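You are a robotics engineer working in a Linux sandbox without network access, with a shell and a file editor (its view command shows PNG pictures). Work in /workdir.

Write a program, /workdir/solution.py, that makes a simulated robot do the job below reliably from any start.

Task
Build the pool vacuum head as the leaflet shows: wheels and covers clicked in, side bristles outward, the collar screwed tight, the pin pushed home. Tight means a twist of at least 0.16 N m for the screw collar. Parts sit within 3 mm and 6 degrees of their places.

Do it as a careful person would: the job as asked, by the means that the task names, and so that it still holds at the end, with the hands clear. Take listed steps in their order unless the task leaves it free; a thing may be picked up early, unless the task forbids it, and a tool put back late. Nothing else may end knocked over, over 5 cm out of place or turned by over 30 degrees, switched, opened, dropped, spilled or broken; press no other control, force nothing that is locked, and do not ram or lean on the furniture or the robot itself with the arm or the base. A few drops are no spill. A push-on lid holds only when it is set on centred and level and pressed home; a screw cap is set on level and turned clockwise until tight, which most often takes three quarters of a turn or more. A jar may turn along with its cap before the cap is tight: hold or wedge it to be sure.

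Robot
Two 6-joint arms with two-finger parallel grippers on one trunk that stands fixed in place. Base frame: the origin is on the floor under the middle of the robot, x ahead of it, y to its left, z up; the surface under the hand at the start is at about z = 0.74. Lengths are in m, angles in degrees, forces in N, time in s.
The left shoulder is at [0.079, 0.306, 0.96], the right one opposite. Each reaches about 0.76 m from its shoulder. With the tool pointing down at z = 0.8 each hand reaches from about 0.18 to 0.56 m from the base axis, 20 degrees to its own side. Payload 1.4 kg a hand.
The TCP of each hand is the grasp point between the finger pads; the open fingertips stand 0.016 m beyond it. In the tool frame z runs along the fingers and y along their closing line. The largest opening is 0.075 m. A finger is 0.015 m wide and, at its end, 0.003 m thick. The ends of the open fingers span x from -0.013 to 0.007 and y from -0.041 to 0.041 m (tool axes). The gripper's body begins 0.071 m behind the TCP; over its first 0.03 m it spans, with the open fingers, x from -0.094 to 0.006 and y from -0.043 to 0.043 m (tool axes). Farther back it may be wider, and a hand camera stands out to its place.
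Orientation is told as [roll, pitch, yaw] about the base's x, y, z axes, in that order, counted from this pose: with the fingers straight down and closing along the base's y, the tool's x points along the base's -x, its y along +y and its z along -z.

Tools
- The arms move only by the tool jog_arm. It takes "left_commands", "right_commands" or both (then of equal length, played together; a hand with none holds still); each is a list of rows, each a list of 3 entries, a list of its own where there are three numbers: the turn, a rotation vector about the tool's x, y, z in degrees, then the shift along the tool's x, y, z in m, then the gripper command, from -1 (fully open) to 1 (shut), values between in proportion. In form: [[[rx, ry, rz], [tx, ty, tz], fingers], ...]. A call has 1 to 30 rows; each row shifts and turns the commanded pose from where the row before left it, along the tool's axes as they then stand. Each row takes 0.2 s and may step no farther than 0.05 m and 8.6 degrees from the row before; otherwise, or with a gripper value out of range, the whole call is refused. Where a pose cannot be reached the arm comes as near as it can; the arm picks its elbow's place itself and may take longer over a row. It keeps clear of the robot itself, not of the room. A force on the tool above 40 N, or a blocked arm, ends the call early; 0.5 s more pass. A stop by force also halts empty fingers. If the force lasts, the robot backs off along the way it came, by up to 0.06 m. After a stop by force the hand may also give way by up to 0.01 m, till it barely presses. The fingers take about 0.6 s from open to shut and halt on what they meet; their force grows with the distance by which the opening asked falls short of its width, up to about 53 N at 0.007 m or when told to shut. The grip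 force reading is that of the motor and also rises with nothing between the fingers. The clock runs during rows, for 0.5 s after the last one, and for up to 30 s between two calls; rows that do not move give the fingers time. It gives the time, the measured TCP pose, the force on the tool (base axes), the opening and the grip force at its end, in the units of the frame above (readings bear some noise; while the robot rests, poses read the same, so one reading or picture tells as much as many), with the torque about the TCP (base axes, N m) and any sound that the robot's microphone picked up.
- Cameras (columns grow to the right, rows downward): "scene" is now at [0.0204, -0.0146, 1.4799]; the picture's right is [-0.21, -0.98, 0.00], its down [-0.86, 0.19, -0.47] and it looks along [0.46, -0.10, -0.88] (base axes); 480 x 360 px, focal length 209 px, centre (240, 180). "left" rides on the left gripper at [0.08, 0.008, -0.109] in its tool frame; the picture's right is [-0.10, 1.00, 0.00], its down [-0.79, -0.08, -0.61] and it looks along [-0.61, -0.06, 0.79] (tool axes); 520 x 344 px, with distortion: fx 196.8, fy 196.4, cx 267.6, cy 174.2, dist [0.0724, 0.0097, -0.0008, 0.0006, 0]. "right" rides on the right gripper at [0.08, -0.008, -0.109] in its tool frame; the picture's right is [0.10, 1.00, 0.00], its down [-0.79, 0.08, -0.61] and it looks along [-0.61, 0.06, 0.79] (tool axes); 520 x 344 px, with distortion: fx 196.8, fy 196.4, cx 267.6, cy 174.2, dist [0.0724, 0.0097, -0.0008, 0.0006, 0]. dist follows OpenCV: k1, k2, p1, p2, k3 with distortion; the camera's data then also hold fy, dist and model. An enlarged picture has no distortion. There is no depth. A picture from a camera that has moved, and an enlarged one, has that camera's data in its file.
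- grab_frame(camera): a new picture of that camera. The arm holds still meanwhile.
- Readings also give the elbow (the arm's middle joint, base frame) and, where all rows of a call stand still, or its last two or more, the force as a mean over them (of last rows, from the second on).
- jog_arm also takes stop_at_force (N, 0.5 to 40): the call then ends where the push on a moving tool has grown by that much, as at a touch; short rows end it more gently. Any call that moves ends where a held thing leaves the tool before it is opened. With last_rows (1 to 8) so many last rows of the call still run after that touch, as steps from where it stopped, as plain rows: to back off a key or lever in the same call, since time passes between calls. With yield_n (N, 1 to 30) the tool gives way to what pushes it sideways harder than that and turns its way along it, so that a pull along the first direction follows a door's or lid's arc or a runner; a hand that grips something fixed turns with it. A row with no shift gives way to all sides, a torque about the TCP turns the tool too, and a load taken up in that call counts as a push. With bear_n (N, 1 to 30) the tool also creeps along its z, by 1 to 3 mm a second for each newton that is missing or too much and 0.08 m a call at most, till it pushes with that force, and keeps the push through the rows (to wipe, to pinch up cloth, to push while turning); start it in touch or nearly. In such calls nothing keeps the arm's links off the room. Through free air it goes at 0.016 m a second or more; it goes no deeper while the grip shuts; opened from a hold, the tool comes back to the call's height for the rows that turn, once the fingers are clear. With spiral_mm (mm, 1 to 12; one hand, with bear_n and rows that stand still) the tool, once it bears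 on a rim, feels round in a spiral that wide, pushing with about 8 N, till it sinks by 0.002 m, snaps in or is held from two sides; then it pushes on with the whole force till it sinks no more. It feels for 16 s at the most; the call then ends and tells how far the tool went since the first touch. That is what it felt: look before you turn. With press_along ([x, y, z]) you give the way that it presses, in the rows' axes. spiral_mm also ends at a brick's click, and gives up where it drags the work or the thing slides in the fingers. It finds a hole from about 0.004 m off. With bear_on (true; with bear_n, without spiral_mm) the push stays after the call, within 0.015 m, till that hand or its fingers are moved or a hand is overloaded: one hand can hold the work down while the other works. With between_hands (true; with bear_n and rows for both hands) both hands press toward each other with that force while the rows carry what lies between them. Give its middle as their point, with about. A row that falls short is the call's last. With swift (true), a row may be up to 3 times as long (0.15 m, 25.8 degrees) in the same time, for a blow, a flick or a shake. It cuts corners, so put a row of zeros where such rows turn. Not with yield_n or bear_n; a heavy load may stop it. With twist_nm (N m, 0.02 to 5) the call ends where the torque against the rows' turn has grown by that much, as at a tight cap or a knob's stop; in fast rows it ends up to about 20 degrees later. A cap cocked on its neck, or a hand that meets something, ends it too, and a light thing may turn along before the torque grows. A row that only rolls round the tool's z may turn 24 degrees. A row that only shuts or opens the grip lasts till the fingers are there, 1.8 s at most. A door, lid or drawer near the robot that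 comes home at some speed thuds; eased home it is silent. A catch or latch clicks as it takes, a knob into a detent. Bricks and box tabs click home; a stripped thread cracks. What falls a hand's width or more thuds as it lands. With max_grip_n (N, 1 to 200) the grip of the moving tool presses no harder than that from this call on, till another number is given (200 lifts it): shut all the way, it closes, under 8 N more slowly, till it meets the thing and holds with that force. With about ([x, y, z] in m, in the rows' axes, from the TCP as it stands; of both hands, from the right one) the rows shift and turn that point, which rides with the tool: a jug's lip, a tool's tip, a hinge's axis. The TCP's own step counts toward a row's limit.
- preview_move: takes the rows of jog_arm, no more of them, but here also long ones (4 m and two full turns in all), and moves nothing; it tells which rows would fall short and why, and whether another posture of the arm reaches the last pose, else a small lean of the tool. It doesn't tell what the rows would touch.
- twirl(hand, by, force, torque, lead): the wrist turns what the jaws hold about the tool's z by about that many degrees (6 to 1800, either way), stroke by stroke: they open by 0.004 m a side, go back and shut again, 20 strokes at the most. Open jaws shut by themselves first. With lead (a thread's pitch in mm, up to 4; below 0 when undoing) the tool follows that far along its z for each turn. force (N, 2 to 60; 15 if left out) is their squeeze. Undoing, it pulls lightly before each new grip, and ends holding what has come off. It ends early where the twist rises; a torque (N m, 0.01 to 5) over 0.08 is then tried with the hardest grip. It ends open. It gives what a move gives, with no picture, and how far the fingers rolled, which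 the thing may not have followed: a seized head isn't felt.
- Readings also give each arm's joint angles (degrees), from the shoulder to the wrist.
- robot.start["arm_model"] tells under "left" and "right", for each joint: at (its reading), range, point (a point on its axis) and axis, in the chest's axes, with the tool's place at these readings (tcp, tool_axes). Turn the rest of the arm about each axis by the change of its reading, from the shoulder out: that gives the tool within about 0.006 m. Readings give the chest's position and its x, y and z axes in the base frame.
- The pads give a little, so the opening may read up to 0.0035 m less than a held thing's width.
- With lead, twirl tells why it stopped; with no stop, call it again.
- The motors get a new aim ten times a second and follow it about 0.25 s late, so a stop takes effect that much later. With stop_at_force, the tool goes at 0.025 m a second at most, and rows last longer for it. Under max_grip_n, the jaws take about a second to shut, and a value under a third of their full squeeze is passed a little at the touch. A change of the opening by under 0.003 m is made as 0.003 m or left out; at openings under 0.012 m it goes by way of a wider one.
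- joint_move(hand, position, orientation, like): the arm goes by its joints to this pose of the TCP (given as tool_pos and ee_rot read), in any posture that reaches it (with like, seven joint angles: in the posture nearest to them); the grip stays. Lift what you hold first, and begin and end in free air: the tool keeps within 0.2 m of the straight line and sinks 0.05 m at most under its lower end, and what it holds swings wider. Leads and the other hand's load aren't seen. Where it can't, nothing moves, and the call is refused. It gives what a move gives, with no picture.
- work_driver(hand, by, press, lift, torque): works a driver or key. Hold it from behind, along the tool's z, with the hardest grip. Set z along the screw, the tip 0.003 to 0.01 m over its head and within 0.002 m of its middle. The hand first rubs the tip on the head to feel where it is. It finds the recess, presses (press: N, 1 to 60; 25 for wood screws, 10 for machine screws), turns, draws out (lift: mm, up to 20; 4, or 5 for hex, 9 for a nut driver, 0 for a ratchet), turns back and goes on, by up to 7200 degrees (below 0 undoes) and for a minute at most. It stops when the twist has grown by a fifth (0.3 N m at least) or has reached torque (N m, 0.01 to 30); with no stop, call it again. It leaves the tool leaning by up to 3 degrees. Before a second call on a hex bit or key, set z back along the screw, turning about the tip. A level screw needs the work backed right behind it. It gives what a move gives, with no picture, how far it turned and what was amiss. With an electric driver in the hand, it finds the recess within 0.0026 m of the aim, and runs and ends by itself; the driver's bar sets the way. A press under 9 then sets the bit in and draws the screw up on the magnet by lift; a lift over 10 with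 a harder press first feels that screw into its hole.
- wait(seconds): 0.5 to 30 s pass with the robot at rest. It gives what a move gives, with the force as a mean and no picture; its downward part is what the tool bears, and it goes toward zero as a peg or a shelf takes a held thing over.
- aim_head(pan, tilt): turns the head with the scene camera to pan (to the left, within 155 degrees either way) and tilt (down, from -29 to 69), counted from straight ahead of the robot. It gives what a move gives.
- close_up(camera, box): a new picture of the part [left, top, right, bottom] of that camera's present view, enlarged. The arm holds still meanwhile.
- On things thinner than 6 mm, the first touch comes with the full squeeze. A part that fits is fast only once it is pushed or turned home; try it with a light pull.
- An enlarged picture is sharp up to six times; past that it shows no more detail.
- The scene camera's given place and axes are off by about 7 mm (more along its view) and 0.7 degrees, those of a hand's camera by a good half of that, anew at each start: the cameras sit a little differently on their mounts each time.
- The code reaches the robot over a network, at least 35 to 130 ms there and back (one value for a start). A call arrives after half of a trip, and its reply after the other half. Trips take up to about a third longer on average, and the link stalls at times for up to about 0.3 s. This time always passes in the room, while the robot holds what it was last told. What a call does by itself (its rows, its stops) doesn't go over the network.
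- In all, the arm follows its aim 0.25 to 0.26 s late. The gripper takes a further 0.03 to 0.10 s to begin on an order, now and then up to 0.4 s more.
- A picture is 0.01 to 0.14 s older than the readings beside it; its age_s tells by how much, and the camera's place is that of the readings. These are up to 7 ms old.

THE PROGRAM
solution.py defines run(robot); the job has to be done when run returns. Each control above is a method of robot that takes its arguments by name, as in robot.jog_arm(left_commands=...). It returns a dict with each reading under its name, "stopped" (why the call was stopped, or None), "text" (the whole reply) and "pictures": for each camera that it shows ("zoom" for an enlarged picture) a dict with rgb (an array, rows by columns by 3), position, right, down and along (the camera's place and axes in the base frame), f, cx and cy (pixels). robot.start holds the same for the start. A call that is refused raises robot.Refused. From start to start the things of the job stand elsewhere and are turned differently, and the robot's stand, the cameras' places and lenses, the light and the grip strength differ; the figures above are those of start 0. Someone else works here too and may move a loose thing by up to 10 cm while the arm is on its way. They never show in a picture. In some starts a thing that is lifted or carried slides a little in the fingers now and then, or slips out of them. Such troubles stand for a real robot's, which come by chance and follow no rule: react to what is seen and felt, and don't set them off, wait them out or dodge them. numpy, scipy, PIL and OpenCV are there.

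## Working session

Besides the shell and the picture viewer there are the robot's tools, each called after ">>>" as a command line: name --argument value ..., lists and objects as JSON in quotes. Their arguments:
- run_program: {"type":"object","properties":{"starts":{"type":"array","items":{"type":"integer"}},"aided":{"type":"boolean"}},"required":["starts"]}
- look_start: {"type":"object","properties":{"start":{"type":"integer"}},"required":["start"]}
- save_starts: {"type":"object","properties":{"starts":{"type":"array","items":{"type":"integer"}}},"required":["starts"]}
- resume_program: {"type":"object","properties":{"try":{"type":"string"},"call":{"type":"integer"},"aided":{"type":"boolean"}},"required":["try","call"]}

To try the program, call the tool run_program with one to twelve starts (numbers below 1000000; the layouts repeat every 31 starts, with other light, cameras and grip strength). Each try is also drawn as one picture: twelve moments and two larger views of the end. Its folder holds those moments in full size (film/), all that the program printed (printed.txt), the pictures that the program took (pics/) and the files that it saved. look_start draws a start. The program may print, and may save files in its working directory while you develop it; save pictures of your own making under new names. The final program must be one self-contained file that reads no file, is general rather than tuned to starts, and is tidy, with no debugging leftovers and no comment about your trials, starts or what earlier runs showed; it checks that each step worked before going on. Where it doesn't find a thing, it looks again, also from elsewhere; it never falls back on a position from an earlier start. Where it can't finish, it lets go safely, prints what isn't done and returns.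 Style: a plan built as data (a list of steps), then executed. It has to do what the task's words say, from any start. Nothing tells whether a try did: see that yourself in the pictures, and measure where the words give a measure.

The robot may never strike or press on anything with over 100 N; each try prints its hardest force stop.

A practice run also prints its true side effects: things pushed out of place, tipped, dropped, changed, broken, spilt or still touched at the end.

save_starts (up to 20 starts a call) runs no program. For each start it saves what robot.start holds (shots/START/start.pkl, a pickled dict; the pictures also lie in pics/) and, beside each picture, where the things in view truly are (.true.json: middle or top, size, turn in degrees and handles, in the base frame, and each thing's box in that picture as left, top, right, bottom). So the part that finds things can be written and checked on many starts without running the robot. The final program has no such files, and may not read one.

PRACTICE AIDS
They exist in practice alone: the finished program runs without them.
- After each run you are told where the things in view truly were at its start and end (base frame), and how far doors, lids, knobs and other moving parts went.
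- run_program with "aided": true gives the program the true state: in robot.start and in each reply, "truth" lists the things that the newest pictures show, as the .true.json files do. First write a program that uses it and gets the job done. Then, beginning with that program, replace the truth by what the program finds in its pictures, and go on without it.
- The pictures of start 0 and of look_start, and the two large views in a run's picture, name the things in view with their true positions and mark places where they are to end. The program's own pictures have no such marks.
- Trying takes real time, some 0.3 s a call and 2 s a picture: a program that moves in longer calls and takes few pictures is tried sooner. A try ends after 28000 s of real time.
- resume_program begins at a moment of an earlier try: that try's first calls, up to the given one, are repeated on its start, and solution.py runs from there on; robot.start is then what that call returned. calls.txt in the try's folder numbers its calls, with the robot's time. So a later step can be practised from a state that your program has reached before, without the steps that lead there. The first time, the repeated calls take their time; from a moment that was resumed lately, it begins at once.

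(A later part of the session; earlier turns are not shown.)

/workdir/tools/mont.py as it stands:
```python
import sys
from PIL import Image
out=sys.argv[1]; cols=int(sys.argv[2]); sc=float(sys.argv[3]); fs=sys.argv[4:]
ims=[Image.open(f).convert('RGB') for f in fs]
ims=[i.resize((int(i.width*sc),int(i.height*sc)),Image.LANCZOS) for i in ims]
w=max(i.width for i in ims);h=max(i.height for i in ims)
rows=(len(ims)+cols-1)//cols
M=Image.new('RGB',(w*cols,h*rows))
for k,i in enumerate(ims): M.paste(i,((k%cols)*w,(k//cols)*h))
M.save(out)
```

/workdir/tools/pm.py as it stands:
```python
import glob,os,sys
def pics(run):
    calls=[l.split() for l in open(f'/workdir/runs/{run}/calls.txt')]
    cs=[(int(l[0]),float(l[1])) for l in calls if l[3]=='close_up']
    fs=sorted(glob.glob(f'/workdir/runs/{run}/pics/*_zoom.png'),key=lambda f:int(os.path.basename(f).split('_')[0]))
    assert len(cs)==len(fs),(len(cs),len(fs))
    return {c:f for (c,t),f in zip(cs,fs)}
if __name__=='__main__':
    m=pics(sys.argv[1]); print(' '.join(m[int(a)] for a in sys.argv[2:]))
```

```bash
cd /workdir && cat src/h_steps.py; sed -n '470,515p' solution.py
```

```text
# ---------------------------------------------------------------- the steps

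class Job(Worker):
    def get_ready(self):
        if self.bench.deck is None:
            self.clear_view()
        self.survey()
        note('missing', [k.name for k in self.unseen()])  # DEV
        for arm in self.arms[::-1]:
            if len(arm.calibration.views) < 5:
                self.calibrate(arm)
        self.sweep()

    def free_seat(self, kind):
        """Of the seats that are still empty, the one farthest from the parts."""
        bench = self.bench
        middle = np.mean([t.T for t in bench.loose if t.kind is kind] or [bench.deck], 0)
        seats = [S for S in kind.seats if not any(t.kind is kind and apart(t.T, S) < 0.01 for t in bench.fitted)]
        return max(seats, key=lambda S: apart(bench.deck @ S, middle))

    def fetch(self, kind, seat):
        """Takes one of the loose parts of that kind, and gives its route."""
        for _ in range(4):
            route, things = Route(self.bench, self.arms, kind, seat), [t for t in self.bench.loose if t.kind is kind]
            things = [t for t in things if t.askew] or things
            if not things:
                raise Lost(f'no {kind.name} is in sight')
            thing = route.choose(things)
            if np.isfinite(route.pick(thing)[0]):
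                self.take(route, thing)
                return route
            self.make_room(route, thing)
        raise Trouble(f'the {kind.name} is out of reach')

    def bring(self, kind):
        """Brings one part of that kind to a seat, if need be by way of the table."""
        if self.hold and self.kind is not kind:
            self.put_down()
        seat, afresh = self.free_seat(kind), bool(self.hold)
        route = Route(self.bench, self.arms, kind, seat) if self.hold else self.fetch(kind, seat)
        for _ in range(6):
            tool, at_seat = route.place(self.arm, self.hold, afresh)
            note('place', at_seat, tool[:3, 3] * 1e3, 'q', self.arm.calibration.joints(tool) / DEG)  # DEV
            if at_seat:
                self.hush()
                return SEATINGS.get(kind, Seating)(self, seat, tool).run()
            self.set_down(tool)
            self.take(route, self.bench.loose[-1])
            afresh = False
        raise Trouble(f'the {kind.name} could not be brought to its seat')

    def mount(self, kind, count):
        """Sees to it that so many parts of that kind are home, going by the last one's click or else by its looks."""
        bench = self.bench
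        if sum(t.kind is kind for t in bench.fitted) < count:
            self.bring(kind)
        part = bench.fitted[-1]
        for _ in range(3):
            if kind.clicks and self.clicked():
                return
            T = self.sight_fitted(part)
            miss, inward = offset(part.T, T), np.array(kind.inward)
            high, aside = -miss[:3] @ inward / MM, norm(np.cross(miss[:3], inward)) / MM
            askew = aside > 1.8 or norm(np.cross(miss[3:], inward)) > (kind.slant if high > -1 else 6) * DEG
            if askew and kind is not PIN or high > (kind.gates[-1][0] - 2.2 if len(kind.pushes) > 1 else kind.proud):
                bench.fitted.remove(part)
                bench.loose.append(Thing(kind, bench.deck @ T, askew=True))
                raise Trouble(f'the {kind.name} is not in its seat')
            if high < kind.proud and not kind.clicks:
                return
            self.tamp(part, high)
        raise Trouble(f'the {kind.name} does not go home')

    def last_fitted(self, kind):
        """The part that was fitted last; it is fitted anew if it has come off."""
        if self.bench.fitted[-1].kind is not kind:
            self.mount(kind, 1)
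        return self.bench.fitted[-1]

    def pinch_pin(self, pin, short):
        """Takes the pin lightly by the back of its head, which sets that square, and pushes it on."""
        bench, way = self.bench, np.array(PIN.inward)
        holds = pinches((0, -7, 3.5), 15.6, [90], (40, 43, 46))
        behind = bench.deck @ shifted(pin.T, -way * short)
        arm, (tool,) = best_hold(self.arms, self.arm, [behind], holds, Relief(bench.obstacles(pin)))
        tool = inv(bench.deck) @ tool
        self.reach_on_deck(arm, tool, 32 * MM)
        self.settle(bench.deck @ tool, 1.2)
        arm.shut(8)
        note('pinch', offset(tool, inv(bench.deck) @ arm.T) / np.repeat([MM, DEG], 3), 'w %.1f' % (arm.opening * 1e3))  # DEV
        with suppress(Halted):
            arm.line(bench.deck @ shifted(tool, way * (short + 4 * MM)), 1.5 * DEG, learn=False)
            arm.press(bench.deck[:3, :3] @ way * 3, FINGERTIPS)
        note('pushed', short * 1e3, offset(tool, inv(bench.deck) @ arm.T) / np.repeat([MM, DEG], 3), 'w %.1f' % (arm.opening * 1e3))  # DEV
        arm.relax()
        arm.open(30 * MM)
        arm.rise(0.04)

    def squeeze_pin(self, short):
        """Squeezes the pin on, with one finger on its head and one behind the post that stops it."""
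        bench = self.bench
        grip = pinches((55, -4.6 - short / MM / 2, 42), 61, [0], [39])[0].tool
        arm = min(self.arms, key=lambda a: reach_cost(a, (bench.deck @ grip)[None], [0 * UP])[0] + (a is not self.arm))
        self.use(arm)
        arm.prepare(WIDEST)
        self.travel(shifted(bench.deck @ grip, UP * 0.04))
        for height in (0.012, 0):
            arm.line(shifted(bench.deck @ grip, UP * height))
            self.settle(shifted(bench.deck @ grip, UP * height), 1)
        note('squeeze at', offset(grip, inv(bench.deck) @ arm.T) / np.repeat([MM, DEG], 3), np.array(arm.reply[arm.side + '_wrist_force']))  # DEV
        for force in (10, 25):
            arm.shut(force)
            note('squeeze', force, 'w %.1f' % (arm.opening * 1e3), arm.reply[arm.side + '_grasp_force'])  # DEV
        home = 52.5 * MM < arm.opening < 54.8 * MM
        arm.open(arm.opening + 7 * MM)
        arm.rise(0.04)
        return home

    def sight_pin(self, pin):
        """By how much the pin is short of home, and how far it has rolled."""
        place = (self.bench.deck @ pin.T)[:3, 3]
        self.go_to_view(place, (0.22, 0.26, 0.3), along=unit([0, 0.4, -1]))
        miss, ray = offset(pin.T, self.sight_fitted(pin)), place - (self.arm.T @ self.arm.mount)[:3, 3]
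        note('PIN', '%.1f' % ((miss[2] * ray[1] / ray[2] - miss[1]) * 1e3), '%.1f' % (miss[4] / DEG))  # DEV
        return max(0, miss[2] * ray[1] / ray[2] - miss[1]), abs(miss[4])

    def push_pin(self):
        """Pushes the pin till it is seen to be home. If it sticks, the deck would slide, so then it is squeezed."""
        pin, squeezed = self.last_fitted(PIN), False
        for tries in range(7):
            short, roll = self.sight_pin(pin)
            home = short < (3 if squeezed else 1.8) * MM
            if home and roll < 4.5 * DEG:
                return
            if tries % 2 and not home and short < 14 * MM:
                squeezed = self.squeeze_pin(short)
            else:
                self.pinch_pin(pin, short)
        raise Trouble('the pin does not go home')

    def screw_collar(self):
        """Turns the collar clockwise, stroke by stroke, till it is down and resists."""
        bench, collar = self.bench, self.last_fitted(COLLAR)
        poses = [bench.deck @ pose(collar.T[:3, 3] + UP * 4 * MM, rz(a * DEG)) for a in range(120, -121, -10)]
        arm, tools = best_hold(self.arms, self.arm, poses, COLLAR.pinches, Relief(bench.obstacles(collar)), (11, 9, 7))
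        tools, width = inv(bench.deck) @ tools, COLLAR.pinches[0].width + 12 * MM
        self.reach_on_deck(arm, tools[0], width)
        for _ in range(40):
            self.settle(bench.deck @ tools[0], 1.5)
            arm.shut(COLLAR.squeeze)
            q0, d0 = arm.T, bench.deck  # DEV
            if abs(arm.opening - COLLAR.pinches[0].width) > 3 * MM:
                arm.open(width)
                raise Trouble('the fingers did not shut on the collar as they should')
            path, tight = [arm.calibration.joints(bench.deck @ shifted(T, -UP * 3 * MM)) for T in tools], False
            try:
                arm.follow(path[1:], 2.5 * DEG, learn=False, twist_nm=0.35)
            except Halted:
                tight = any(arm.resists(np.sign(path[-1] - path[0])[5]) for _ in range(3))
            note('stroke', _, tight, 'w %.1f' % (arm.opening * 1e3), offset(q0, arm.T) / np.repeat([MM, DEG], 3), np.round(arm.reply[arm.side + '_moment'], 2).tolist(), np.array(arm.reply[arm.side + '_wrist_force']))  # DEV
            arm.relax(2)
            arm.open(width)
            reached = np.argmin([turn_between(bench.deck @ T, arm.T) for T in tools])
            arm.follow([arm.calibration.joints(bench.deck @ T) for T in tools[max(0, reached - 1)::-1]])
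            high = (self.sight_fitted(collar) - collar.T)[2, 3]
            note('deck moved', offset(d0, bench.deck) / np.repeat([MM, DEG], 3))  # DEV
            if tight and high < 2 * MM:
                return arm.rise(0.04)
        raise Trouble('the collar does not get tight')

    def recover(self, trouble):
        """Gets the hand clear after a step has failed, and finds again what is lost."""
        if self.arm:
            with suppress(Lost):
                self.check_grip()
            with suppress(Halted):
                if not self.hold:
                    self.arm.open(max(self.arm.opening, 0.03))
                self.arm.rise(max(0.01, min(0.06, TABLE + 0.16 - self.arm.T[2, 3])))
        fallen, self.fallen = self.fallen, None
        if fallen and trouble:
            self.find_fallen(*fallen)
        astray = isinstance(trouble, (Lost, Halted)) and not fallen
        if trouble and self.bench.deck is not None and (astray or self.unseen()):
            self.survey()
            self.sweep()

    def attempt(self, name, action, *arguments):
        """Does a step, in several tries if need be; gives what is amiss if none succeeds."""
        trouble, self.vain_sweeps = None, 0
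        for _ in range(10):
            if self.vain_sweeps > 2:
                break
            try:
                if trouble:
                    self.recover(trouble)
                return action(self, *arguments)
            except Exception as error:
                trouble = error
                print(f'Trying to {name}: {error}.')
                note('TROUBLE', repr(error), '' if isinstance(error, Trouble) else __import__('traceback').format_exc())  # DEV
        return trouble

    def give_up(self):
        """Sets down what the hand holds, and takes the hands clear."""
        with suppress(Trouble, self.robot.Refused):
            self.recover(None)
            if self.hold:
                self.put_down()
            self.park()


def plan():
    steps = [('find the parts and calibrate the arms', Job.get_ready)]
    for kind in PARTS:
        count = len(kind.seats)
        steps += [(f'fit the {kind.name}' + f' no. {n}' * (count > 1), Job.mount, kind, n) for n in range(1, count + 1)]
        steps += [('screw the collar tight', Job.screw_collar)] * (kind is COLLAR)
    return steps + [('push the pin home', Job.push_pin), ('take the hands clear', Job.park)]


def run(robot):
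    job, steps = Job(robot), plan()
    for i, (name, *step) in enumerate(steps):
        trouble = job.attempt(name, *step)
        if trouble:
            job.give_up()
            print(f'Could not {name}: {trouble}.')
            print('Not done:', '; '.join(step[0] for step in steps[i:-1]))
            return
    print('The vacuum head is built.')
FLIPS = HALF + spins('x', [180]) + spins('y', [180])

DECK = Kind('deck', deck_shape(), 'blue', 360, 1.3, floor=PLATE - 5.6 * MM)
DECK_PLATE = plate_shape()
TRAY = Kind('tray', tray_shape(), 'card', 180, 1.3)
STAND = Kind('stand', stand_shape(), 'card', 180, 1.1)
WHEEL = Kind('wheel', wheel_shape(), 'white', 180, 0.95,
             pinches((0, 0, 15), 14.1, [0]) + pinches((0, 0, 0), 40, [90], range(-90, 91, 10), 1, False),
             [seat(36 * a, 134 * b, 4.3) for a, b in CORNERS], [(26.3, 4, 1.8), (16.5, 4, 1.4), (10, 1.9, 1.4)],
             pushes=(10, 20), clicks=True, same=[S @ H for S in spins('y', range(0, 360, 15)) for H in HALF],
             either=HALF, rests=[np.eye(3), rx(56 * DEG)], farther=-1.2)
WEIGHT = Kind('weight', weight_shape(), 'grey', 180, 1.35,
              pinches((0, 0, 5.5), 29.6, [90]) + pinches((0, 0, 5.5), 53.6, [0], cost=1),
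              [seat(36 * a, 77 * b, 8.45) for a, b in CORNERS], [(5, 1.4, 1.4)], 8.45, weight=2.2, same=HALF,
              farther=-1, proud=1.2, slant=2.8)
COVER = Kind('cover', block_shape(18.4, 30.5, 7.5), 'yellow', 180, 1.5,
             pinches((0, 0, 3.5), 36.8, [90]) + pinches((0, 0, 3.5), 61, [0], cost=1.5),
             [seat(36 * a, 77 * b, 12.5) for a, b in CORNERS], [(11.9, 0.55, 0.55)], 7.5, pushes=(10, 20), clicks=True,
             squeeze=40, same=HALF, farther=1.3)
BRUSH = Kind('brush', brush_shape(), 'dark', 360, 1.45,
             pinches((0, 0, 4), 57, [90, 270]) + pinches((0, 0, 9.5), 16.7, [0, 180], cost=0.7),
             [seat(0, 169, 11.84), seat(0, -169, 11.84, 180)], [(20, 0.6, 1.2)], 11.84, pushes=(10, 18), farther=-1)
RING = Kind('ring', ring_shape(), 'red', 0, 1.4,
            pinches((0, 0, 3), 43, [0], range(-20, 41, 10)) + pinches((0, 0, 4.8), 43, [0], range(-10, 11, 10), 2),
            [seat(0, 0, 36)], [(12.9, 1.3, 1.3)], 1.8, pushes=(), squeeze=10, same=ROUND, short=2, aim=0.8, proud=4,
            floor=14 * MM, farther=-1.5, flattest=16)
SWIVEL = Kind('swivel', swivel_shape(), 'white', 0, 0.95, pinches((0, 0, 12), 38.4, [0]),
              [seat(0, 0, 67.8)], [(8.4, 1.3, 1.3)], 29, squeeze=30, same=ROUND, farther=-1.4, flattest=0)
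COLLAR = Kind('collar', collar_shape(), 'dark', 0, 1.45, pinches((0, 0, 3), 55, [0], range(-10, 41, 10)),
              [seat(0, 0, 35.2)], [(73.5, 3, 3), (50, 1.4, 1.4)], pushes=(4,), squeeze=30, same=ROUND,
              short=8, proud=11)
FORK = Kind('fork', fork_shape(), 'white', 180, 0.85,       # from ahead, the swivel would hide its seat
            pinches((0, 0, 30), 28, (45, 135)) + pinches((0, 0, 30), 28, (60, 120), cost=0.4)
            + pinches((0, 0, 30), 28, (75, 90, 105), cost=1.2) + pinches((0, 0, 30), 28, (-25, 0, 25), fits=False),
            [seat(54, 0, 62)], [(45.2, 2, 0.35), (14.5, 1.5, 3)], 62, same=HALF, zoom=2.0, tilt=7)
PIN = Kind('pin', pin_shape(), 'orange', 360, 1.4,          # the more the hand leans, the less the pin's tip shows
           [pinches((0, -4, 3.5), 15.6, [90], [lean], 0.25 * (lean - 36))[0] for lean in (36, 39, 42)]
           + pinches((0, 0, 3), 15.6, [90, 270], fits=False)
           + pinches((0, 27, 1), 7.9, [90], (-20, -10, 0, 10, 20, 30), 3, False)
           + pinches((0, 27, 1), 7.9, [270], (10, 20, 30), 3, False),
           [seat(54, -21.8, 34.2)], [(32.5, 1.5, 1.5)], 39.5, inward=(0, 1, 0), short=12, proud=21, farther=2.5,
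           zoom=2.6, flattest=0)
PARTS = [WHEEL, WEIGHT, COVER, BRUSH, RING, SWIVEL, COLLAR, FORK, PIN]


# ---------------------------------------------------------------- pictures
```

```bash
cd /workdir && sed -n '1,330p' src/g_job.py
```

```text
# ---------------------------------------------------------------- the work

class Worker:
    """Moves one arm at a time, and knows what it holds."""

    def __init__(self, robot):
        self.robot, self.bench = robot, Bench(robot)
        self.arms = [Arm(robot, 'left'), Arm(robot, 'right')]
        self.arm = self.kind = self.hold = self.fallen = None
        self.clarity, self.vain_sweeps = 0.0, 0

    # -- getting about

    def hand(self):
        """The hand and what it holds, as they hide things from its camera."""
        return [(hand_shape(self.arm.opening), self.arm.T)] + ([(self.kind.shape, self.held())] if self.hold else [])

    def held(self):
        return self.arm.T @ inv(self.hold.tool)

    def carry(self, kind, hold=None):
        self.kind, self.hold, self.clarity = kind, hold, 0.0
        self.bench.carried, self.arm.load = kind, kind.weight if kind else 0.0

    def travel(self, goal):
        """Goes up, over all that is in the way, and down to the goal."""
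        arm = self.arm
        load = apply(inv(self.hold.tool), cloud(self.kind.shape, 12 * MM)) if self.hold else np.zeros((0, 3))
        start, via, end = way_over(arm, goal, Relief(self.bench.airspace()), load)
        top = arm.calibration.pose(start)
        for tries in range(4):
            if (top - arm.T)[2, 3] > 8 * MM or not tries and norm((top - arm.T)[:3, 3]) > 5 * MM:
                arm.line(top)
        if (top - arm.T)[2, 3] > 12 * MM:
            raise Halted('the hand does not rise')
        arm.follow([via, end], 5 * DEG)
        if norm(offset(arm.calibration.pose(end), goal)[:3]) > 5 * MM:
            arm.line(goal)

    def settle(self, tool, tolerance, at=FINGERTIPS):
        """Brings a point of the empty hand to its place, within so many mm. A stretched arm can't do it as finely."""
        if norm(apply(tool - self.arm.T, at)) > 5 * MM:
            self.arm.line(tool, learn=False)
        self.arm.trim(tool, at, max(tolerance, 2.5 * (self.arm.q[2] < 50 * DEG)) * MM)
        if norm(apply(tool - self.arm.T, at)) > 6 * MM:
            raise Halted('something holds the hand back')

    def park(self):
        if self.arm:
            self.travel(self.arm.calibration.pose(PARKED))

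    def use(self, arm):
        if arm is not self.arm:
            self.park()
            self.arm = arm
        arm.resume()

    # -- getting ready

    def clear_view(self):
        for arm in self.arms:
            arm.resume()
            raised = arm.calibration.joints(shifted(arm.T, UP * max(0, 1.0 - arm.T[2, 3])))
            arm.follow([raised, np.r_[-60 * DEG, PARKED[1:]], PARKED], 6 * DEG)

    def survey(self):
        self.park()
        self.bench.overview()

    def find_fingers(self):
        """Corrects the camera's place on the hand by the outline of the fingers."""
        arm, fits = self.arm, []
        for width in (0.025, 0.055):
            arm.open(width)
            pic, fingers = arm.picture(apply(arm.T, np.array([0, 0, -5 * MM])), 2.7), finger_shape(arm.opening)
            pic.T, along = arm.mount, arm.mount[:3, 2]
            pic.maps['dark'] = ramp(pic.image.max(2), 84, 43)
            starts = search(fingers, 'dark', [pose(along * d * MM) for d in (-5, 0, 5)], pic, (), 0.012, along)
            T, quality = max((fit(fingers, T, [pic], belief(4, 0.4), (), (3, 2, 1, 0.5), pose()) for _, T in starts),
                             key=lambda f: f[1])
            dev_fit('fingers', arm.side, quality, T, pic, fingers, ())  # DEV
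            if quality > 0.5:
                fits.append(offset(pose(), T))
        arm.open(WIDEST)
        if fits:
            arm.mount = inv(moved(pose(), np.mean(fits, 0))) @ arm.mount
        return bool(fits)

    def calibrate(self, arm):
        """Learns where the tool truly is from views of the deck in many postures."""
        self.use(arm)
        relief, deck = Relief(self.bench.airspace()), self.bench.deck
        side = np.sign(arm.chain.root[1])
        points = [apply(deck, np.array([0, y * side, 0])) for y in (0.11, 0.02, -0.06)]
        fingers_found, tried = False, []
        for _ in range(16):
            close = len(arm.calibration.views) >= 3
            distances = np.array((0.22, 0.27) if close else (0.27, 0.33)) + 0.08 * self.bench.missing(FORK)
            found = [viewpoints(arm, p, distances, relief, 0.03 if close else 0.06) for p in points]
            tools, q = (np.concatenate(x) for x in zip(*found))
            gaps = [np.linalg.norm((q - other) * [1.5, 1.5, 1, 1, 1.5, 0.5], axis=1) for other in tried]
            best = np.min(gaps, 0).argmax() if tried else reach_cost(arm, tools, [0 * UP]).argmin()
            tried.append(q[best])
            self.travel(tools[best])
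            fingers_found = fingers_found or self.find_fingers()
            pics = [arm.picture(), arm.picture(apply(arm.T, np.array([0.01, 0, 0.09])), 1.8)]
            T, quality = self.bench.sight_deck(pics, self.hand(), 0.025 if close else 0.055, calibrated=False)
            note('calib', '%.2f' % quality, offset(arm.T, deck @ inv(T) @ arm.T) / np.repeat([MM, DEG], 3))  # DEV
            if fingers_found and quality > 0.38:
                arm.calibration.learn(arm.q, arm.strain, deck @ inv(T) @ arm.T)
            if len(arm.calibration.views) >= 10:
                return
        if len(arm.calibration.views) < 5:
            raise Trouble('the hand camera does not make out the deck')

    # -- looking for parts

    def unseen(self):
        return [kind for kind in PARTS if self.bench.missing(kind) > 0]

    def go_to_view(self, point, distances=(0.28, 0.34), unlike=(), along=-UP):
        """Brings a hand's camera to where it looks at that point of the table, about along that way and from another
        side than in those pictures; False if neither gets there."""
        point, relief, options = np.r_[point[:2], TABLE], Relief(self.bench.airspace()), []
        distances = (0.31, 0.34, 0.37) if self.bench.missing(FORK) else distances
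        for arm in [self.arm] if self.hold else self.arms:
            tools = viewpoints(arm, point, distances, relief)[0]
            rays = tools[:, :3, :3] @ SIGHT
            costs = 8 * (1 - rays @ along) + reach_cost(arm, tools, [0 * UP]) / 2 + (arm is not self.arm)
            for pic in unlike:
                costs += 30 * np.maximum(0, rays @ unit(point - pic.T[:3, 3]) - 0.78) + 2 * (arm is not self.arm)
            options += [(cost, arm, tool) for cost, tool in zip(costs, tools) if np.isfinite(cost)]
        if options:
            _, arm, tool = min(options, key=lambda o: o[0])
            self.use(arm)
            if not self.hold:
                arm.prepare(WIDEST)
            self.travel(tool)
        return bool(options)

    def find_fallen(self, kind, around):
        """Looks there for a part that may lie in any way and on anything."""
        if self.go_to_view(around):
            for T in self.bench.suspects(kind, self.arm.picture(), self.hand(), pose(around))[:3]:
                views = []
                for _ in range(3):
                    if self.go_to_view(T[:3, 3], (0.21, 0.25, 0.3), [wide for wide, _ in views]):
                        views.append((self.arm.picture(), self.arm.picture(T[:3, 3], 2.8)))
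                dev_views(self, kind, T, views)  # DEV
                if views and self.bench.identify(kind, T[:3, 3], views):
                    return
                self.bench.mistaken.append((kind, T))

    def sweep(self):
        """Looks over the table with the hands' cameras till all parts are found, first behind the tall things."""
        bench = self.bench
        eye = np.array(self.robot.start['pictures']['scene']['position'])
        shadows = [t.T[:3, 3] + 0.07 * unit((t.T[:3, 3] - eye) * [1, 1, 0]) for t in bench.loose if t.kind is FORK]
        places = [bench.middle + [x, y, 0] for x, y in (
            (0.17, -0.2), (0.17, -0.42), (-0.08, -0.48), (-0.08, -0.26), (0.17, 0.0),
            (0.17, 0.2), (0.17, 0.42), (-0.08, 0.48), (-0.08, 0.26), (-0.12, 0.0))]
        for point in shadows + places:
            if self.unseen() and self.go_to_view(point):
                bench.survey(self.arm.picture(), self.hand(), pose(point), 0.17)
                note('sweep', point, [k.name for k in self.unseen()])  # DEV
        for point in [bench.middle + [0, 0.1, 0], bench.middle - [0, 0.1, 0]] + places:
            for kind in self.unseen():
                self.find_fallen(kind, point)
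        self.vain_sweeps += bool(self.unseen())

    # -- taking a part

    def take(self, route, thing):
        kind, bench, near = route.kind, self.bench, None
        for _ in range(4):
            cost, arm, hold, tool = route.pick(thing, near)
            if not np.isfinite(cost):
                raise Trouble(f'the {kind.name} is out of reach')
            above = shifted(tool, UP * max(0.04, kind.top(thing.T) + 0.045 - tool[2, 3]))
            if near and arm is near[0] and apart(tool, near[1]) < 0.03 and turn_between(tool, near[1]) < 20 * DEG:
                break
            self.use(arm)
            roomy = Relief(bench.obstacles(thing)).gap(placed(above, finger_cloud(WIDEST)), 2) > 5 * MM
            arm.prepare(WIDEST if roomy else hold.width + 18 * MM)
            self.travel(above)
            self.inspect(thing)
            near = arm, tool
        note('take', kind.name, arm.side, '%.1f' % cost, 'at', thing.T[:3, 3] * 1e3, 'w', hold.width, 'q', arm.calibration.joints(tool) / DEG)  # DEV
        grasp, thing.tried = inv(thing.T) @ tool, (*thing.tried, tool[:3, :3])
        arm.prepare(hold.width + 18 * MM)
        arm.line(shifted(tool, UP * (above[2, 3] - tool[2, 3] - 0.02)))
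        if not bench.inspect(arm, thing):
            self.inspect(thing)
            if apart(thing.T @ grasp, tool) > 8 * MM or turn_between(thing.T @ grasp, tool) > 15 * DEG:
                raise Trouble(f'the {kind.name} has been moved')
        arm.line(thing.T @ grasp)
        bench.inspect(arm, thing)
        self.settle(thing.T @ grasp, kind.aim)
        arm.shut(kind.squeeze)
        note('grip', arm.opening * 1e3, hold.width * 1e3, arm.reply[arm.side + '_grasp_force'])  # DEV
        if not -4.5 * MM < arm.opening - hold.width < 2.5 * MM:
            arm.open(hold.width + 18 * MM)
            raise Trouble(f'the fingers did not shut on the {kind.name} as they should')
        bench.loose.remove(thing)
        twin = min((thing.T @ pose(R=S) for S in kind.same), key=lambda T: turn_between(T @ hold.tool, tool))
        grasp = inv(twin) @ arm.T
        self.carry(kind, replace(hold, tool=grasp @ pose([0, apply(inv(grasp) @ hold.tool, FINGERTIPS)[1], 0])))
        arm.line(shifted(arm.T, UP * 0.025))
        self.sight_held()

    def inspect(self, thing):
        if len(thing.tried) > 3 or not self.bench.inspect(self.arm, thing, rough=True):
            self.bench.loose.remove(thing)
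            self.bench.mistaken.append((thing.kind, thing.T))
            raise Lost(f'the {thing.kind.name} is not where it was')

    def check_grip(self):
        if self.hold and self.arm.opening < self.hold.width - 6 * MM:
            self.fallen = self.kind, self.held()[:3, 3]
            self.carry(None)
            raise Lost(f'the {self.fallen[0].name} has slipped out of the fingers')

    def sight_held(self, pic=None, others=()):
        """Measures how the part sits in the fingers, and looks farther if it seems to have slid."""
        self.check_grip()
        kind, arm, T, tips = self.kind, self.arm, self.held(), self.arm.T @ pose(FINGERTIPS)
        pic = pic or arm.picture(T[:3, 3], kind.zoom)
        others, info = self.hand()[:1] + list(others), belief((2, 1, 2), (1.5, 4, 1.5), arm.T[:3, :3])
        line = self.hold.tool[:3, 1]
        square = turn_onto((line * (abs(line) > 0.17)) @ self.hold.tool[:3, :3], [0, 1, 0])
        best = measure_part(kind, T, pic, info, others, tips @ pose(R=square) @ inv(tips) @ T)
        if best[1] < max(0.3, 0.8 * self.clarity):
            for turn in (0, -7, 7, -15, 15, -25, 25)[:1 if kind is WHEEL else 7]:
                starts = [tips @ pose([x, 0, z], ry(turn * DEG)) @ inv(tips) @ T
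                          for x, z in grid([0, -5, 5], [0, -5, 5, 10]) * MM]
                start = Outline(kind.shape, starts[0], [pic], others).best(starts, info, 2.5, 1)[0]
                found = fit(kind.shape, start, [pic], info, others, (1.5, 0.6))
                best = found if found[1] > best[1] + 0.06 else best
        dev_fit('held', kind.name, best[1], best[0], pic, kind.shape, others)  # DEV
        d = offset(inv(arm.T) @ T, inv(arm.T) @ best[0]) / np.repeat([MM, DEG], 3)  # DEV
        if abs(d).max() > 1 or not self.clarity or best[1] < 0.8 * self.clarity: note('held', '%.2f' % best[1], d, 'w %.1f' % (arm.opening * 1e3))  # DEV
        if best[1] > 0.25:
            self.hold, self.clarity = replace(self.hold, tool=inv(best[0]) @ arm.T), best[1]

    def let_go(self):
        arm, width = self.arm, self.hold.width
        self.carry(None)
        arm.relax()
        arm.open(width + 14 * MM)
        arm.rise(0.04)

    def set_down(self, tool):
        arm, kind = self.arm, self.kind
        part = tool @ inv(self.hold.tool)
        self.travel(shifted(tool, UP * 0.018))
        self.sight_held()
        arm.line(shifted(part @ self.hold.tool, -UP * 2 * MM), learn=False)
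        T = kind.settled(self.held())
        askew = T[2, 2] < 0.2 and kind is not WHEEL
        self.bench.loose.append(Thing(kind, kind.lying(T[:3, :3], *T[:2, 3], 0), askew))
        self.let_go()

    def put_down(self):
        route = Route(self.bench, self.arms, self.kind, self.kind.seats[0])
        self.set_down(route.place(self.arm, self.hold, afresh=True)[0])

    def put_aside(self, thing, clear_of):
        route = Route(self.bench, self.arms, thing.kind, thing.kind.seats[0], clear_of)
        self.take(route, thing)
        self.set_down(route.place(self.arm, self.hold, afresh=True)[0])

    def draw_nearer(self, thing):
        """Draws a part that lies out of reach over the table with the tips of the shut fingers."""
        arm, tool, pull = best_pull(self.arms, thing, Relief(self.bench.obstacles(thing)))
        note('pull', arm.side, thing.T[:3, 3] * 1e3, tool[:3, 3] * 1e3, pull * 1e3, arm.calibration.joints(tool) / DEG)  # DEV
        self.use(arm)
        arm.prepare(0)
        self.travel(shifted(tool, UP * 0.025))
        arm.line(tool, learn=False)
        try:
            arm.load = -3.0
            arm.line(shifted(tool, pull), 2 * DEG, learn=False)
        finally:
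            arm.load = 0.0
        arm.relax()
        arm.rise(0.04)
        self.bench.loose.remove(thing)
        self.survey()
        self.sweep()

    def make_room(self, route, thing):
        """For a part that neither hand gets at: puts aside what is in the way, or else draws the part nearer."""
        bench = self.bench
        if self.go_to_view(thing.T[:3, 3], (0.2, 0.26, 0.32)):
            self.inspect(thing)
        if route.sure(thing):
            return
        for other in sorted(bench.loose, key=lambda t: apart(t.T, thing.T)):
            if other is not thing and other.kind in PARTS and (other.kind is FORK or apart(other.T, thing.T) < 0.17):
                bench.loose.remove(other)
                in_the_way = Route(bench, self.arms, route.kind, route.seat).sure(thing)
                bench.loose.append(other)
                if in_the_way:
                    return self.put_aside(other, thing.T)
        self.draw_nearer(thing)

    # -- at the deck

    def sight_seat(self, reach=0.0):
        """Measures the deck, which may be off by `reach`, and the held part together; gives the enlarged picture."""
        self.check_grip()
        arm, bench = self.arm, self.bench
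        close = (self.held()[:3, 3], self.kind.zoom) if self.hold else (apply(arm.T, np.array([0, 0, 0.03])), 1.9)
        pics = [arm.picture(*close)]
        T, quality = (bench.deck, 0) if reach else bench.glimpse_deck(pics[0], self.hand())
        for reach in (max(reach, 6 * MM), 30 * MM):
            if quality < 0.37:
                pics = pics if len(pics) > 1 else [arm.picture(), *pics]
                T, quality = max((T, quality), bench.sight_deck(pics, self.hand(), reach), key=lambda f: f[1])
        d = offset(bench.deck, T) / np.repeat([MM, DEG], 3)  # DEV
        if abs(d).max() > 2.5 or quality < 0.4: note('deck', '%.2f' % quality, d)  # DEV
        if quality < 0.3:
            raise Lost('the deck is not where it was')
        bench.deck = T
        if self.hold:
            self.sight_held(pics[-1], bench.assembly())
        return pics[-1]
```

```bash
cd /workdir && sed -n '330,623p' src/g_job.py
```

```text
    def reach_on_deck(self, arm, tool, width, above=0.03):
        """Takes the empty hand down to a pose in the deck's frame."""
        self.use(arm)
        arm.prepare(width)
        self.travel(shifted(self.bench.deck @ tool, UP * above))
        self.sight_seat(12 * MM)
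        arm.line(shifted(self.bench.deck @ tool, UP * 0.012))
        self.sight_seat()
        self.settle(shifted(self.bench.deck @ tool, UP * 0.012), 1.5)
        arm.line(self.bench.deck @ tool)
        self.sight_seat()

    def sight_fitted(self, part):
        """Where a fitted part is in the deck's frame. The pin may also have rolled in its holes. A part can't lie
        under its seat, so where it seems to, its distance has been misjudged."""
        kind, bench, pic, rolls = part.kind, self.bench, self.sight_seat(12 * MM), [0]
        T, others = bench.deck @ part.T, self.hand() + bench.assembly(part)
        if kind is PIN:
            pic, rolls = self.arm.picture(T[:3, 3], 4.5), range(-30, 46, 15)
        along, way = np.abs(kind.inward), bench.deck[:3, :3] @ kind.inward
        info = belief(0.4 + 3 * along, 3 + np.ptp(rolls) / 8 * along, bench.deck[:3, :3])
        starts = [moved(T, np.r_[-way * d * MM, way * a * DEG]) for d in np.arange(0, kind.proud, 4) for a in rolls]
        starts.sort(key=lambda S: -likeness(kind.shape, kind.tone, S, pic, others, 3).sum(0).max())
        guided = max((measure(kind.shape, start, [pic], info, others) for start in starts[:6]),
                     key=lambda found: rating(kind, *found, pic, others))
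        free = measure(kind.shape, guided[0], [pic], belief(6, 6), others)
        T, quality = free if free[1] > guided[1] + 0.12 else guided
        dev_fit('seated', kind.name, quality, T, pic, kind.shape, others, bench.deck @ part.T)  # DEV
        note('SEATED', kind.name, '%.2f %.2f' % (guided[1], free[1]), offset(part.T, inv(bench.deck) @ T) / np.repeat([MM, DEG], 3), offset(part.T, inv(bench.deck) @ free[0])[:3] / MM, self.arm.sounds)  # DEV
        if quality < 0.22:
            bench.fitted.remove(part)
            raise Lost(f'the {kind.name} is not in its seat')
        ray, under = (T - pic.T)[:3, 3], (bench.deck @ part.T - T)[2, 3] - 1.5 * MM
        return inv(bench.deck) @ shifted(T, ray / ray[2] * max(0, under) * (kind is not PIN))

    def tamp(self, part, high):
        """Presses a part home with the fingertips, harder and harder till it clicks."""
        kind, bench, tip = part.kind, self.bench, np.array([7, 0, 16]) * MM
        top = [0, 0, kind.top(part.T) - part.T[2, 3] + max(3, high) * MM]
        holds = [Pinch(pose(top, rz(h * DEG) @ ry(-a * DEG) @ DOWN) @ pose(-tip), 12 * MM, 0, True)
                 for h in (90, 270) for a in (5, 15, 25, 35)]
        place = bench.deck @ pose(part.T[:3, 3])
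        arm, (tool,) = best_hold(self.arms, self.arm, [place], holds, Relief(bench.obstacles()))
        tool = inv(bench.deck) @ tool
        self.reach_on_deck(arm, shifted(tool, UP * 4 * MM), 12 * MM)
        self.settle(bench.deck @ shifted(tool, UP * 4 * MM), 1.2, tip)
        arm.line(bench.deck @ shifted(tool, -UP * 6 * MM), learn=False)
        with suppress(Halted):
            for force in (15, 24, 31, 38, 46)[:5 if kind.clicks else 2]:
                if not self.clicked():
                    arm.press(-UP * force, tip)
                    note('tamp', force, np.array(arm.reply[arm.side + '_wrist_force']), (apply(inv(bench.deck) @ arm.T, tip) - apply(tool, tip)) / MM)  # DEV
        arm.relax()
        arm.rise(0.04)

    def clicked(self):
        return any(arm.sounds.rfind('snap') > arm.sounds.rfind('pop') for arm in self.arms)

    def hush(self):
        for arm in self.arms:
            arm.sounds = ''


class Seating:
    """Brings the held part through its gates into its seat. Lengths are in mm, along the deck's axes.

    One big joint drives the part in, as that keeps its line best; others steer it beforehand. What the camera
    tells is a little off, so it keeps odds on where the opening truly is, and betters them with every try."""
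    OFFSETS = np.linspace(-5, 5, 51)

    def __init__(self, worker, seat, tool):
        self.worker, self.arm, self.kind, self.bench = worker, worker.arm, worker.kind, worker.bench
        self.inward = np.array(self.kind.inward, float)
        self.across = np.eye(3)[self.inward == 0]
        self.seated = inv(self.bench.deck) @ tool @ inv(worker.hold.tool)
        self.seated[:3, 3] = self.kind.entering(seat)[:3, 3]
        self.nose = self.inward * self.kind.nose * MM
        self.joints = ([1, 3, 4] if self.inward[2] else [0, 1, 3]) + [5] * bool(self.kind.period)
        self.driver, self.farther = np.arange(6) == self.joints[0], self.kind.farther
        radii = np.hypot(*np.meshgrid(self.OFFSETS, self.OFFSETS))
        self.odds = np.exp(-0.5 * (radii / 0.7) ** 2) + 0.03 * np.exp(-0.5 * (radii / 2) ** 2)
        self.planned = self.awkwardness()

    def awkwardness(self):
        tool = self.goal(self.kind.short)[None]
        return (reach_cost(self.arm, tool, [0 * UP]) + sight_cost(self.kind, tool))[0]

    def check_hold(self):
        if self.awkwardness() > self.planned + 5:
            raise Trouble(f'the {self.kind.name} has turned too far in the fingers')

    def ray(self):
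        return unit((inv(self.worker.hold.tool) - self.arm.mount)[:3, 3]) @ (inv(self.arm.T) @ self.bench.deck)[:3, :3]

    def tip(self):
        return apply(inv(self.worker.hold.tool), self.nose)

    def way(self):
        return self.bench.deck[:3, :3] @ self.inward

    def goal(self, before, aim=(0, 0)):
        away = np.dot(aim, self.across) + self.farther * self.ray() - before * self.inward
        return self.bench.deck @ shifted(self.seated, away * MM) @ self.worker.hold.tool

    def drive(self, distance, q):
        """The driver's turn that takes the nose inward by that distance."""
        return self.driver * distance * MM / (self.way() @ self.arm.chain.jacobian(q, self.tip())[:3, self.joints[0]])

    def standing(self):
        """How far the nose is before the seat, how far it is off to the sides, and the part's tilt."""
        part = inv(self.bench.deck) @ self.worker.held()
        miss = (apply(part, self.nose) - apply(self.seated, self.nose)) / MM - self.farther * self.ray()
        axis = (part @ inv(self.seated))[:3, :3] @ self.inward
        return -miss @ self.inward, self.across @ miss, norm(np.cross(axis, self.inward))

    def look(self, reach=0.0):
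        self.worker.sight_seat(reach)
        note('standing', '%.1f' % self.standing()[0], self.standing()[1], rotvec((inv(self.bench.deck) @ self.worker.held() @ inv(self.seated))[:3, :3]) / DEG)  # DEV

    def next_gate(self):
        before, _, tilt = self.standing()
        return next((gate for gate in self.kind.gates if before + 22 * tilt > gate[0] - 2.2), None)

    def chances(self, play, offsets):
        return ndtr((play - abs(self.OFFSETS - offsets)) / 0.3)

    def best_aim(self, gate):
        A, B = (self.chances(play, self.OFFSETS[:, None]) for play in gate[1:])
        return self.OFFSETS[list(np.unravel_index((A @ self.odds @ B).argmax(), A.shape))]

    def approach(self):
        """Sights the seat from over the whole assembly."""
        hover = self.goal(self.kind.gates[0][0] + 8)
        bottom = self.kind.bottom(hover @ inv(self.worker.hold.tool))
        self.worker.travel(shifted(hover, UP * max(0.01, self.bench.top() + 0.012 - bottom)))
        self.arm.resume()
        self.look(12 * MM)

    def set_out(self, gate):
        """Goes, with all joints, to where a stroke leads into the gate with the part level."""
        q = self.arm.calibration.joints(self.goal(gate[0]))
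        self.arm.line(self.arm.calibration.pose(q - self.drive(8, q)))
        self.look(6 * MM)

    def line_up(self, gate, aim):
        room, leeway = (6.5, 2.5) if gate is self.kind.gates[0] else (4.5, 1.4)
        tolerance = np.where(self.driver, leeway, np.clip(0.35 * min(gate[1:]), 0.22, 0.8)) * MM
        self.arm.trim(self.goal(gate[0], aim), self.tip(), tolerance, self.joints, self.drive(room, self.arm.q))

    def stroke(self, before):
        turns = self.arm.corrections(self.goal(before), self.tip(), self.joints)[0]
        with suppress(Halted):
            self.arm.follow(self.arm.q + turns * self.driver, 0.6 * DEG, self.driver, learn=False)

    def slide(self, before, aim=(0, 0)):
        with suppress(Halted):
            self.arm.line(self.goal(before, aim), 1.5 * DEG, learn=False)

    def insist(self):
        """A light push, under which a part that has landed on a lead-in slides on."""
        self.arm.press(self.way() * 3.5, self.tip(), self.way() * 3 * MM, 4)
        self.arm.relax(2)

    def try_gate(self, gate):
        before, _, tilt = self.standing()
        if before > gate[0] + 14 or tilt > 2.2 * DEG and gate is self.kind.gates[0]:
            self.set_out(gate)
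        aim = self.best_aim(gate)
        self.line_up(gate, aim)
        if min(gate[1:]) < 1:
            self.look()
            self.line_up(gate, aim)
        self.stroke(gate[0] - 8)
        self.look()
        if self.next_gate() is gate:
            note('INSIST')  # DEV
            self.insist()
            self.look()
        if self.next_gate() is gate:
            self.missed(gate, aim)
        note('GATE', gate[0], 'aim', aim, 'BLOCKED farther %.1f' % self.farther if self.next_gate() is gate else 'passed')  # DEV

    def missed(self, gate, aim):
        """Learns from a part that rests on the rim of a gate: how far off that is, and where the opening is not."""
        self.farther -= 0.6 * np.clip(self.standing()[0] - gate[0], -3, 3) * (self.ray() @ self.inward)
        self.farther = np.clip(self.farther, self.kind.farther - 4, self.kind.farther + 4)
        for at in (aim, self.standing()[1]):
            self.odds *= 1 - 0.55 * np.outer(*map(self.chances, gate[1:], at))

    def push_home(self):
        kind, arm = self.kind, self.arm
        with suppress(Halted):
            if self.standing()[0] > kind.short + 4:
                self.slide(kind.short)
                self.look()
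            left = max(0, self.standing()[0] - kind.short)
            for force in kind.pushes:
                if not self.worker.clicked():
                    arm.press(self.way() * force, self.tip(), self.way() * left * MM)
                    note('press', force, np.array(arm.reply[arm.side + '_wrist_force']))  # DEV
                left = 0

    def through(self):
        return self.next_gate() is None or self.worker.clicked()

    def draw_back(self):
        distance = self.kind.gates[0][0] + 10 - self.standing()[0]
        with suppress(Halted):
            self.arm.line(shifted(self.arm.T, -self.way() * max(2, distance) * MM), 1.5 * DEG, learn=False)

    def run(self):
        self.approach()
        self.check_hold()
        try:
            self.set_out(self.kind.gates[0])
            for _ in range(12):
                if not self.through():
                    self.check_hold()
                    self.try_gate(self.next_gate())
            if not self.through():
                raise Trouble(f'the {self.kind.name} does not go in')
            self.push_home()
        except Trouble:
            self.worker.check_grip()
            if self.worker.hold:
                self.draw_back()
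            raise
        self.worker.check_grip()
        self.bench.fitted.append(Thing(self.kind, self.seated))
        self.worker.let_go()


class RingSeating(Seating):
    """Where the ring lands on the neck, that side tips up in the fingers. So it is led off toward that side."""

    def insist(self):
        if self.standing()[2] < 4 * DEG:
            return super().insist()
        normal = self.worker.held()[:3, 2]
        for step in (-unit(normal * [1, 1, 0]) * normal[2] * 3 * MM, -UP * 6 * MM):
            with suppress(Halted):
                self.arm.line(shifted(self.arm.T, step), 1.5 * DEG, learn=False)


class ForkSeating(Seating):
    """The ribs beside the lug have no lead-in. So the fork comes tilted and a little short: its lower edge dips
    between the ribs and is swept against the far one, and then the other edge is clear of the near one."""

    def insist(self):
        if self.next_gate() is self.kind.gates[0]:
            return super().insist()
        before = self.standing()[0]
        self.slide(before - 1.5, (9, 0))
        self.look()
        self.slide(before - 9, (6, 0))

    def push_home(self):
        self.seated = self.kind.like(self.kind.seats[0], self.seated)
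        self.slide(3)
        self.look()
        super().push_home()


class PinSeating(Seating):
    """The pin goes in level. No single joint takes it far along its line, so that only brings its tip to the hole."""

    def next_gate(self):
        return self.kind.gates[0] if self.standing()[0] > 26 else None

    def try_gate(self, gate):
        aim = self.best_aim(gate)
        self.line_up(gate, aim)
        self.look()
        self.line_up(gate, aim)
        self.stroke(gate[0] - 4)
        self.look()
        self.slide(19)
        self.look()
        note('GATE', gate[0], 'aim', aim, 'BLOCKED' if self.next_gate() else 'passed')  # DEV
        if self.next_gate():
            self.missed(gate, aim)
            self.set_out(gate)

    def push_home(self):
        """Held lightly, the pin follows its holes and does not jam. The hand stops before it would touch the fork."""
        self.arm.shut(8)
        for beyond in (0, 4, 8):
            if self.standing()[0] > self.kind.short:
                self.slide(5 - beyond)
                self.look()


SEATINGS = {RING: RingSeating, FORK: ForkSeating, PIN: PinSeating}
```

```bash
cd /workdir && python tools/mont.py tmp/m.png 6 0.5 $(python tools/pm.py 037_start282 785 786 792 793 795 797 805 810 811 813 814 817 821 822 826 827 829 831 839 843 844 846 847 857 862 863 868 869 871 873 878 882 883 885 886 889 891 892 898 900 905 906); sed -n '919,1010p' runs/037_start282/calls.txt | awk '{printf "%s:%s ", $1,$4}'
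```

```text
919:jog_arm 920:jog_arm 921:jog_arm 922:jog_arm 923:jog_arm 924:close_up 925:close_up 926:jog_arm 927:jog_arm 928:jog_arm 929:jog_arm 930:jog_arm 931:jog_arm 932:close_up 933:close_up 934:jog_arm 935:jog_arm 936:jog_arm 937:jog_arm 938:jog_arm 939:jog_arm 940:close_up 941:close_up 942:jog_arm 943:jog_arm 944:jog_arm 945:jog_arm 946:jog_arm 947:jog_arm 948:close_up 949:close_up 950:jog_arm 951:jog_arm 952:jog_arm 953:jog_arm 954:jog_arm 955:jog_arm 956:close_up 957:close_up 958:jog_arm 959:jog_arm 960:jog_arm 961:jog_arm 962:jog_arm 963:jog_arm 964:close_up 965:close_up 966:jog_arm 967:jog_arm 968:jog_arm 969:jog_arm 970:jog_arm 971:jog_arm 972:close_up 973:close_up 974:jog_arm 975:jog_arm 976:jog_arm 977:jog_arm 978:jog_arm 979:jog_arm 980:jog_arm 981:close_up 982:close_up 983:jog_arm 984:jog_arm 985:jog_arm 986:jog_arm 987:jog_arm 988:jog_arm 989:close_up 990:close_up 991:jog_arm 992:jog_arm 993:jog_arm 994:jog_arm 995:jog_arm 996:jog_arm 997:close_up 998:close_up 999:jog_arm 1000:jog_arm 1001:jog_arm 1002:jog_arm 1003:jog_arm 1004:jog_arm 1005:jog_arm 1006:close_up 1007:close_up 1008:jog_arm 1009:jog_arm 1010:joint_move 
```

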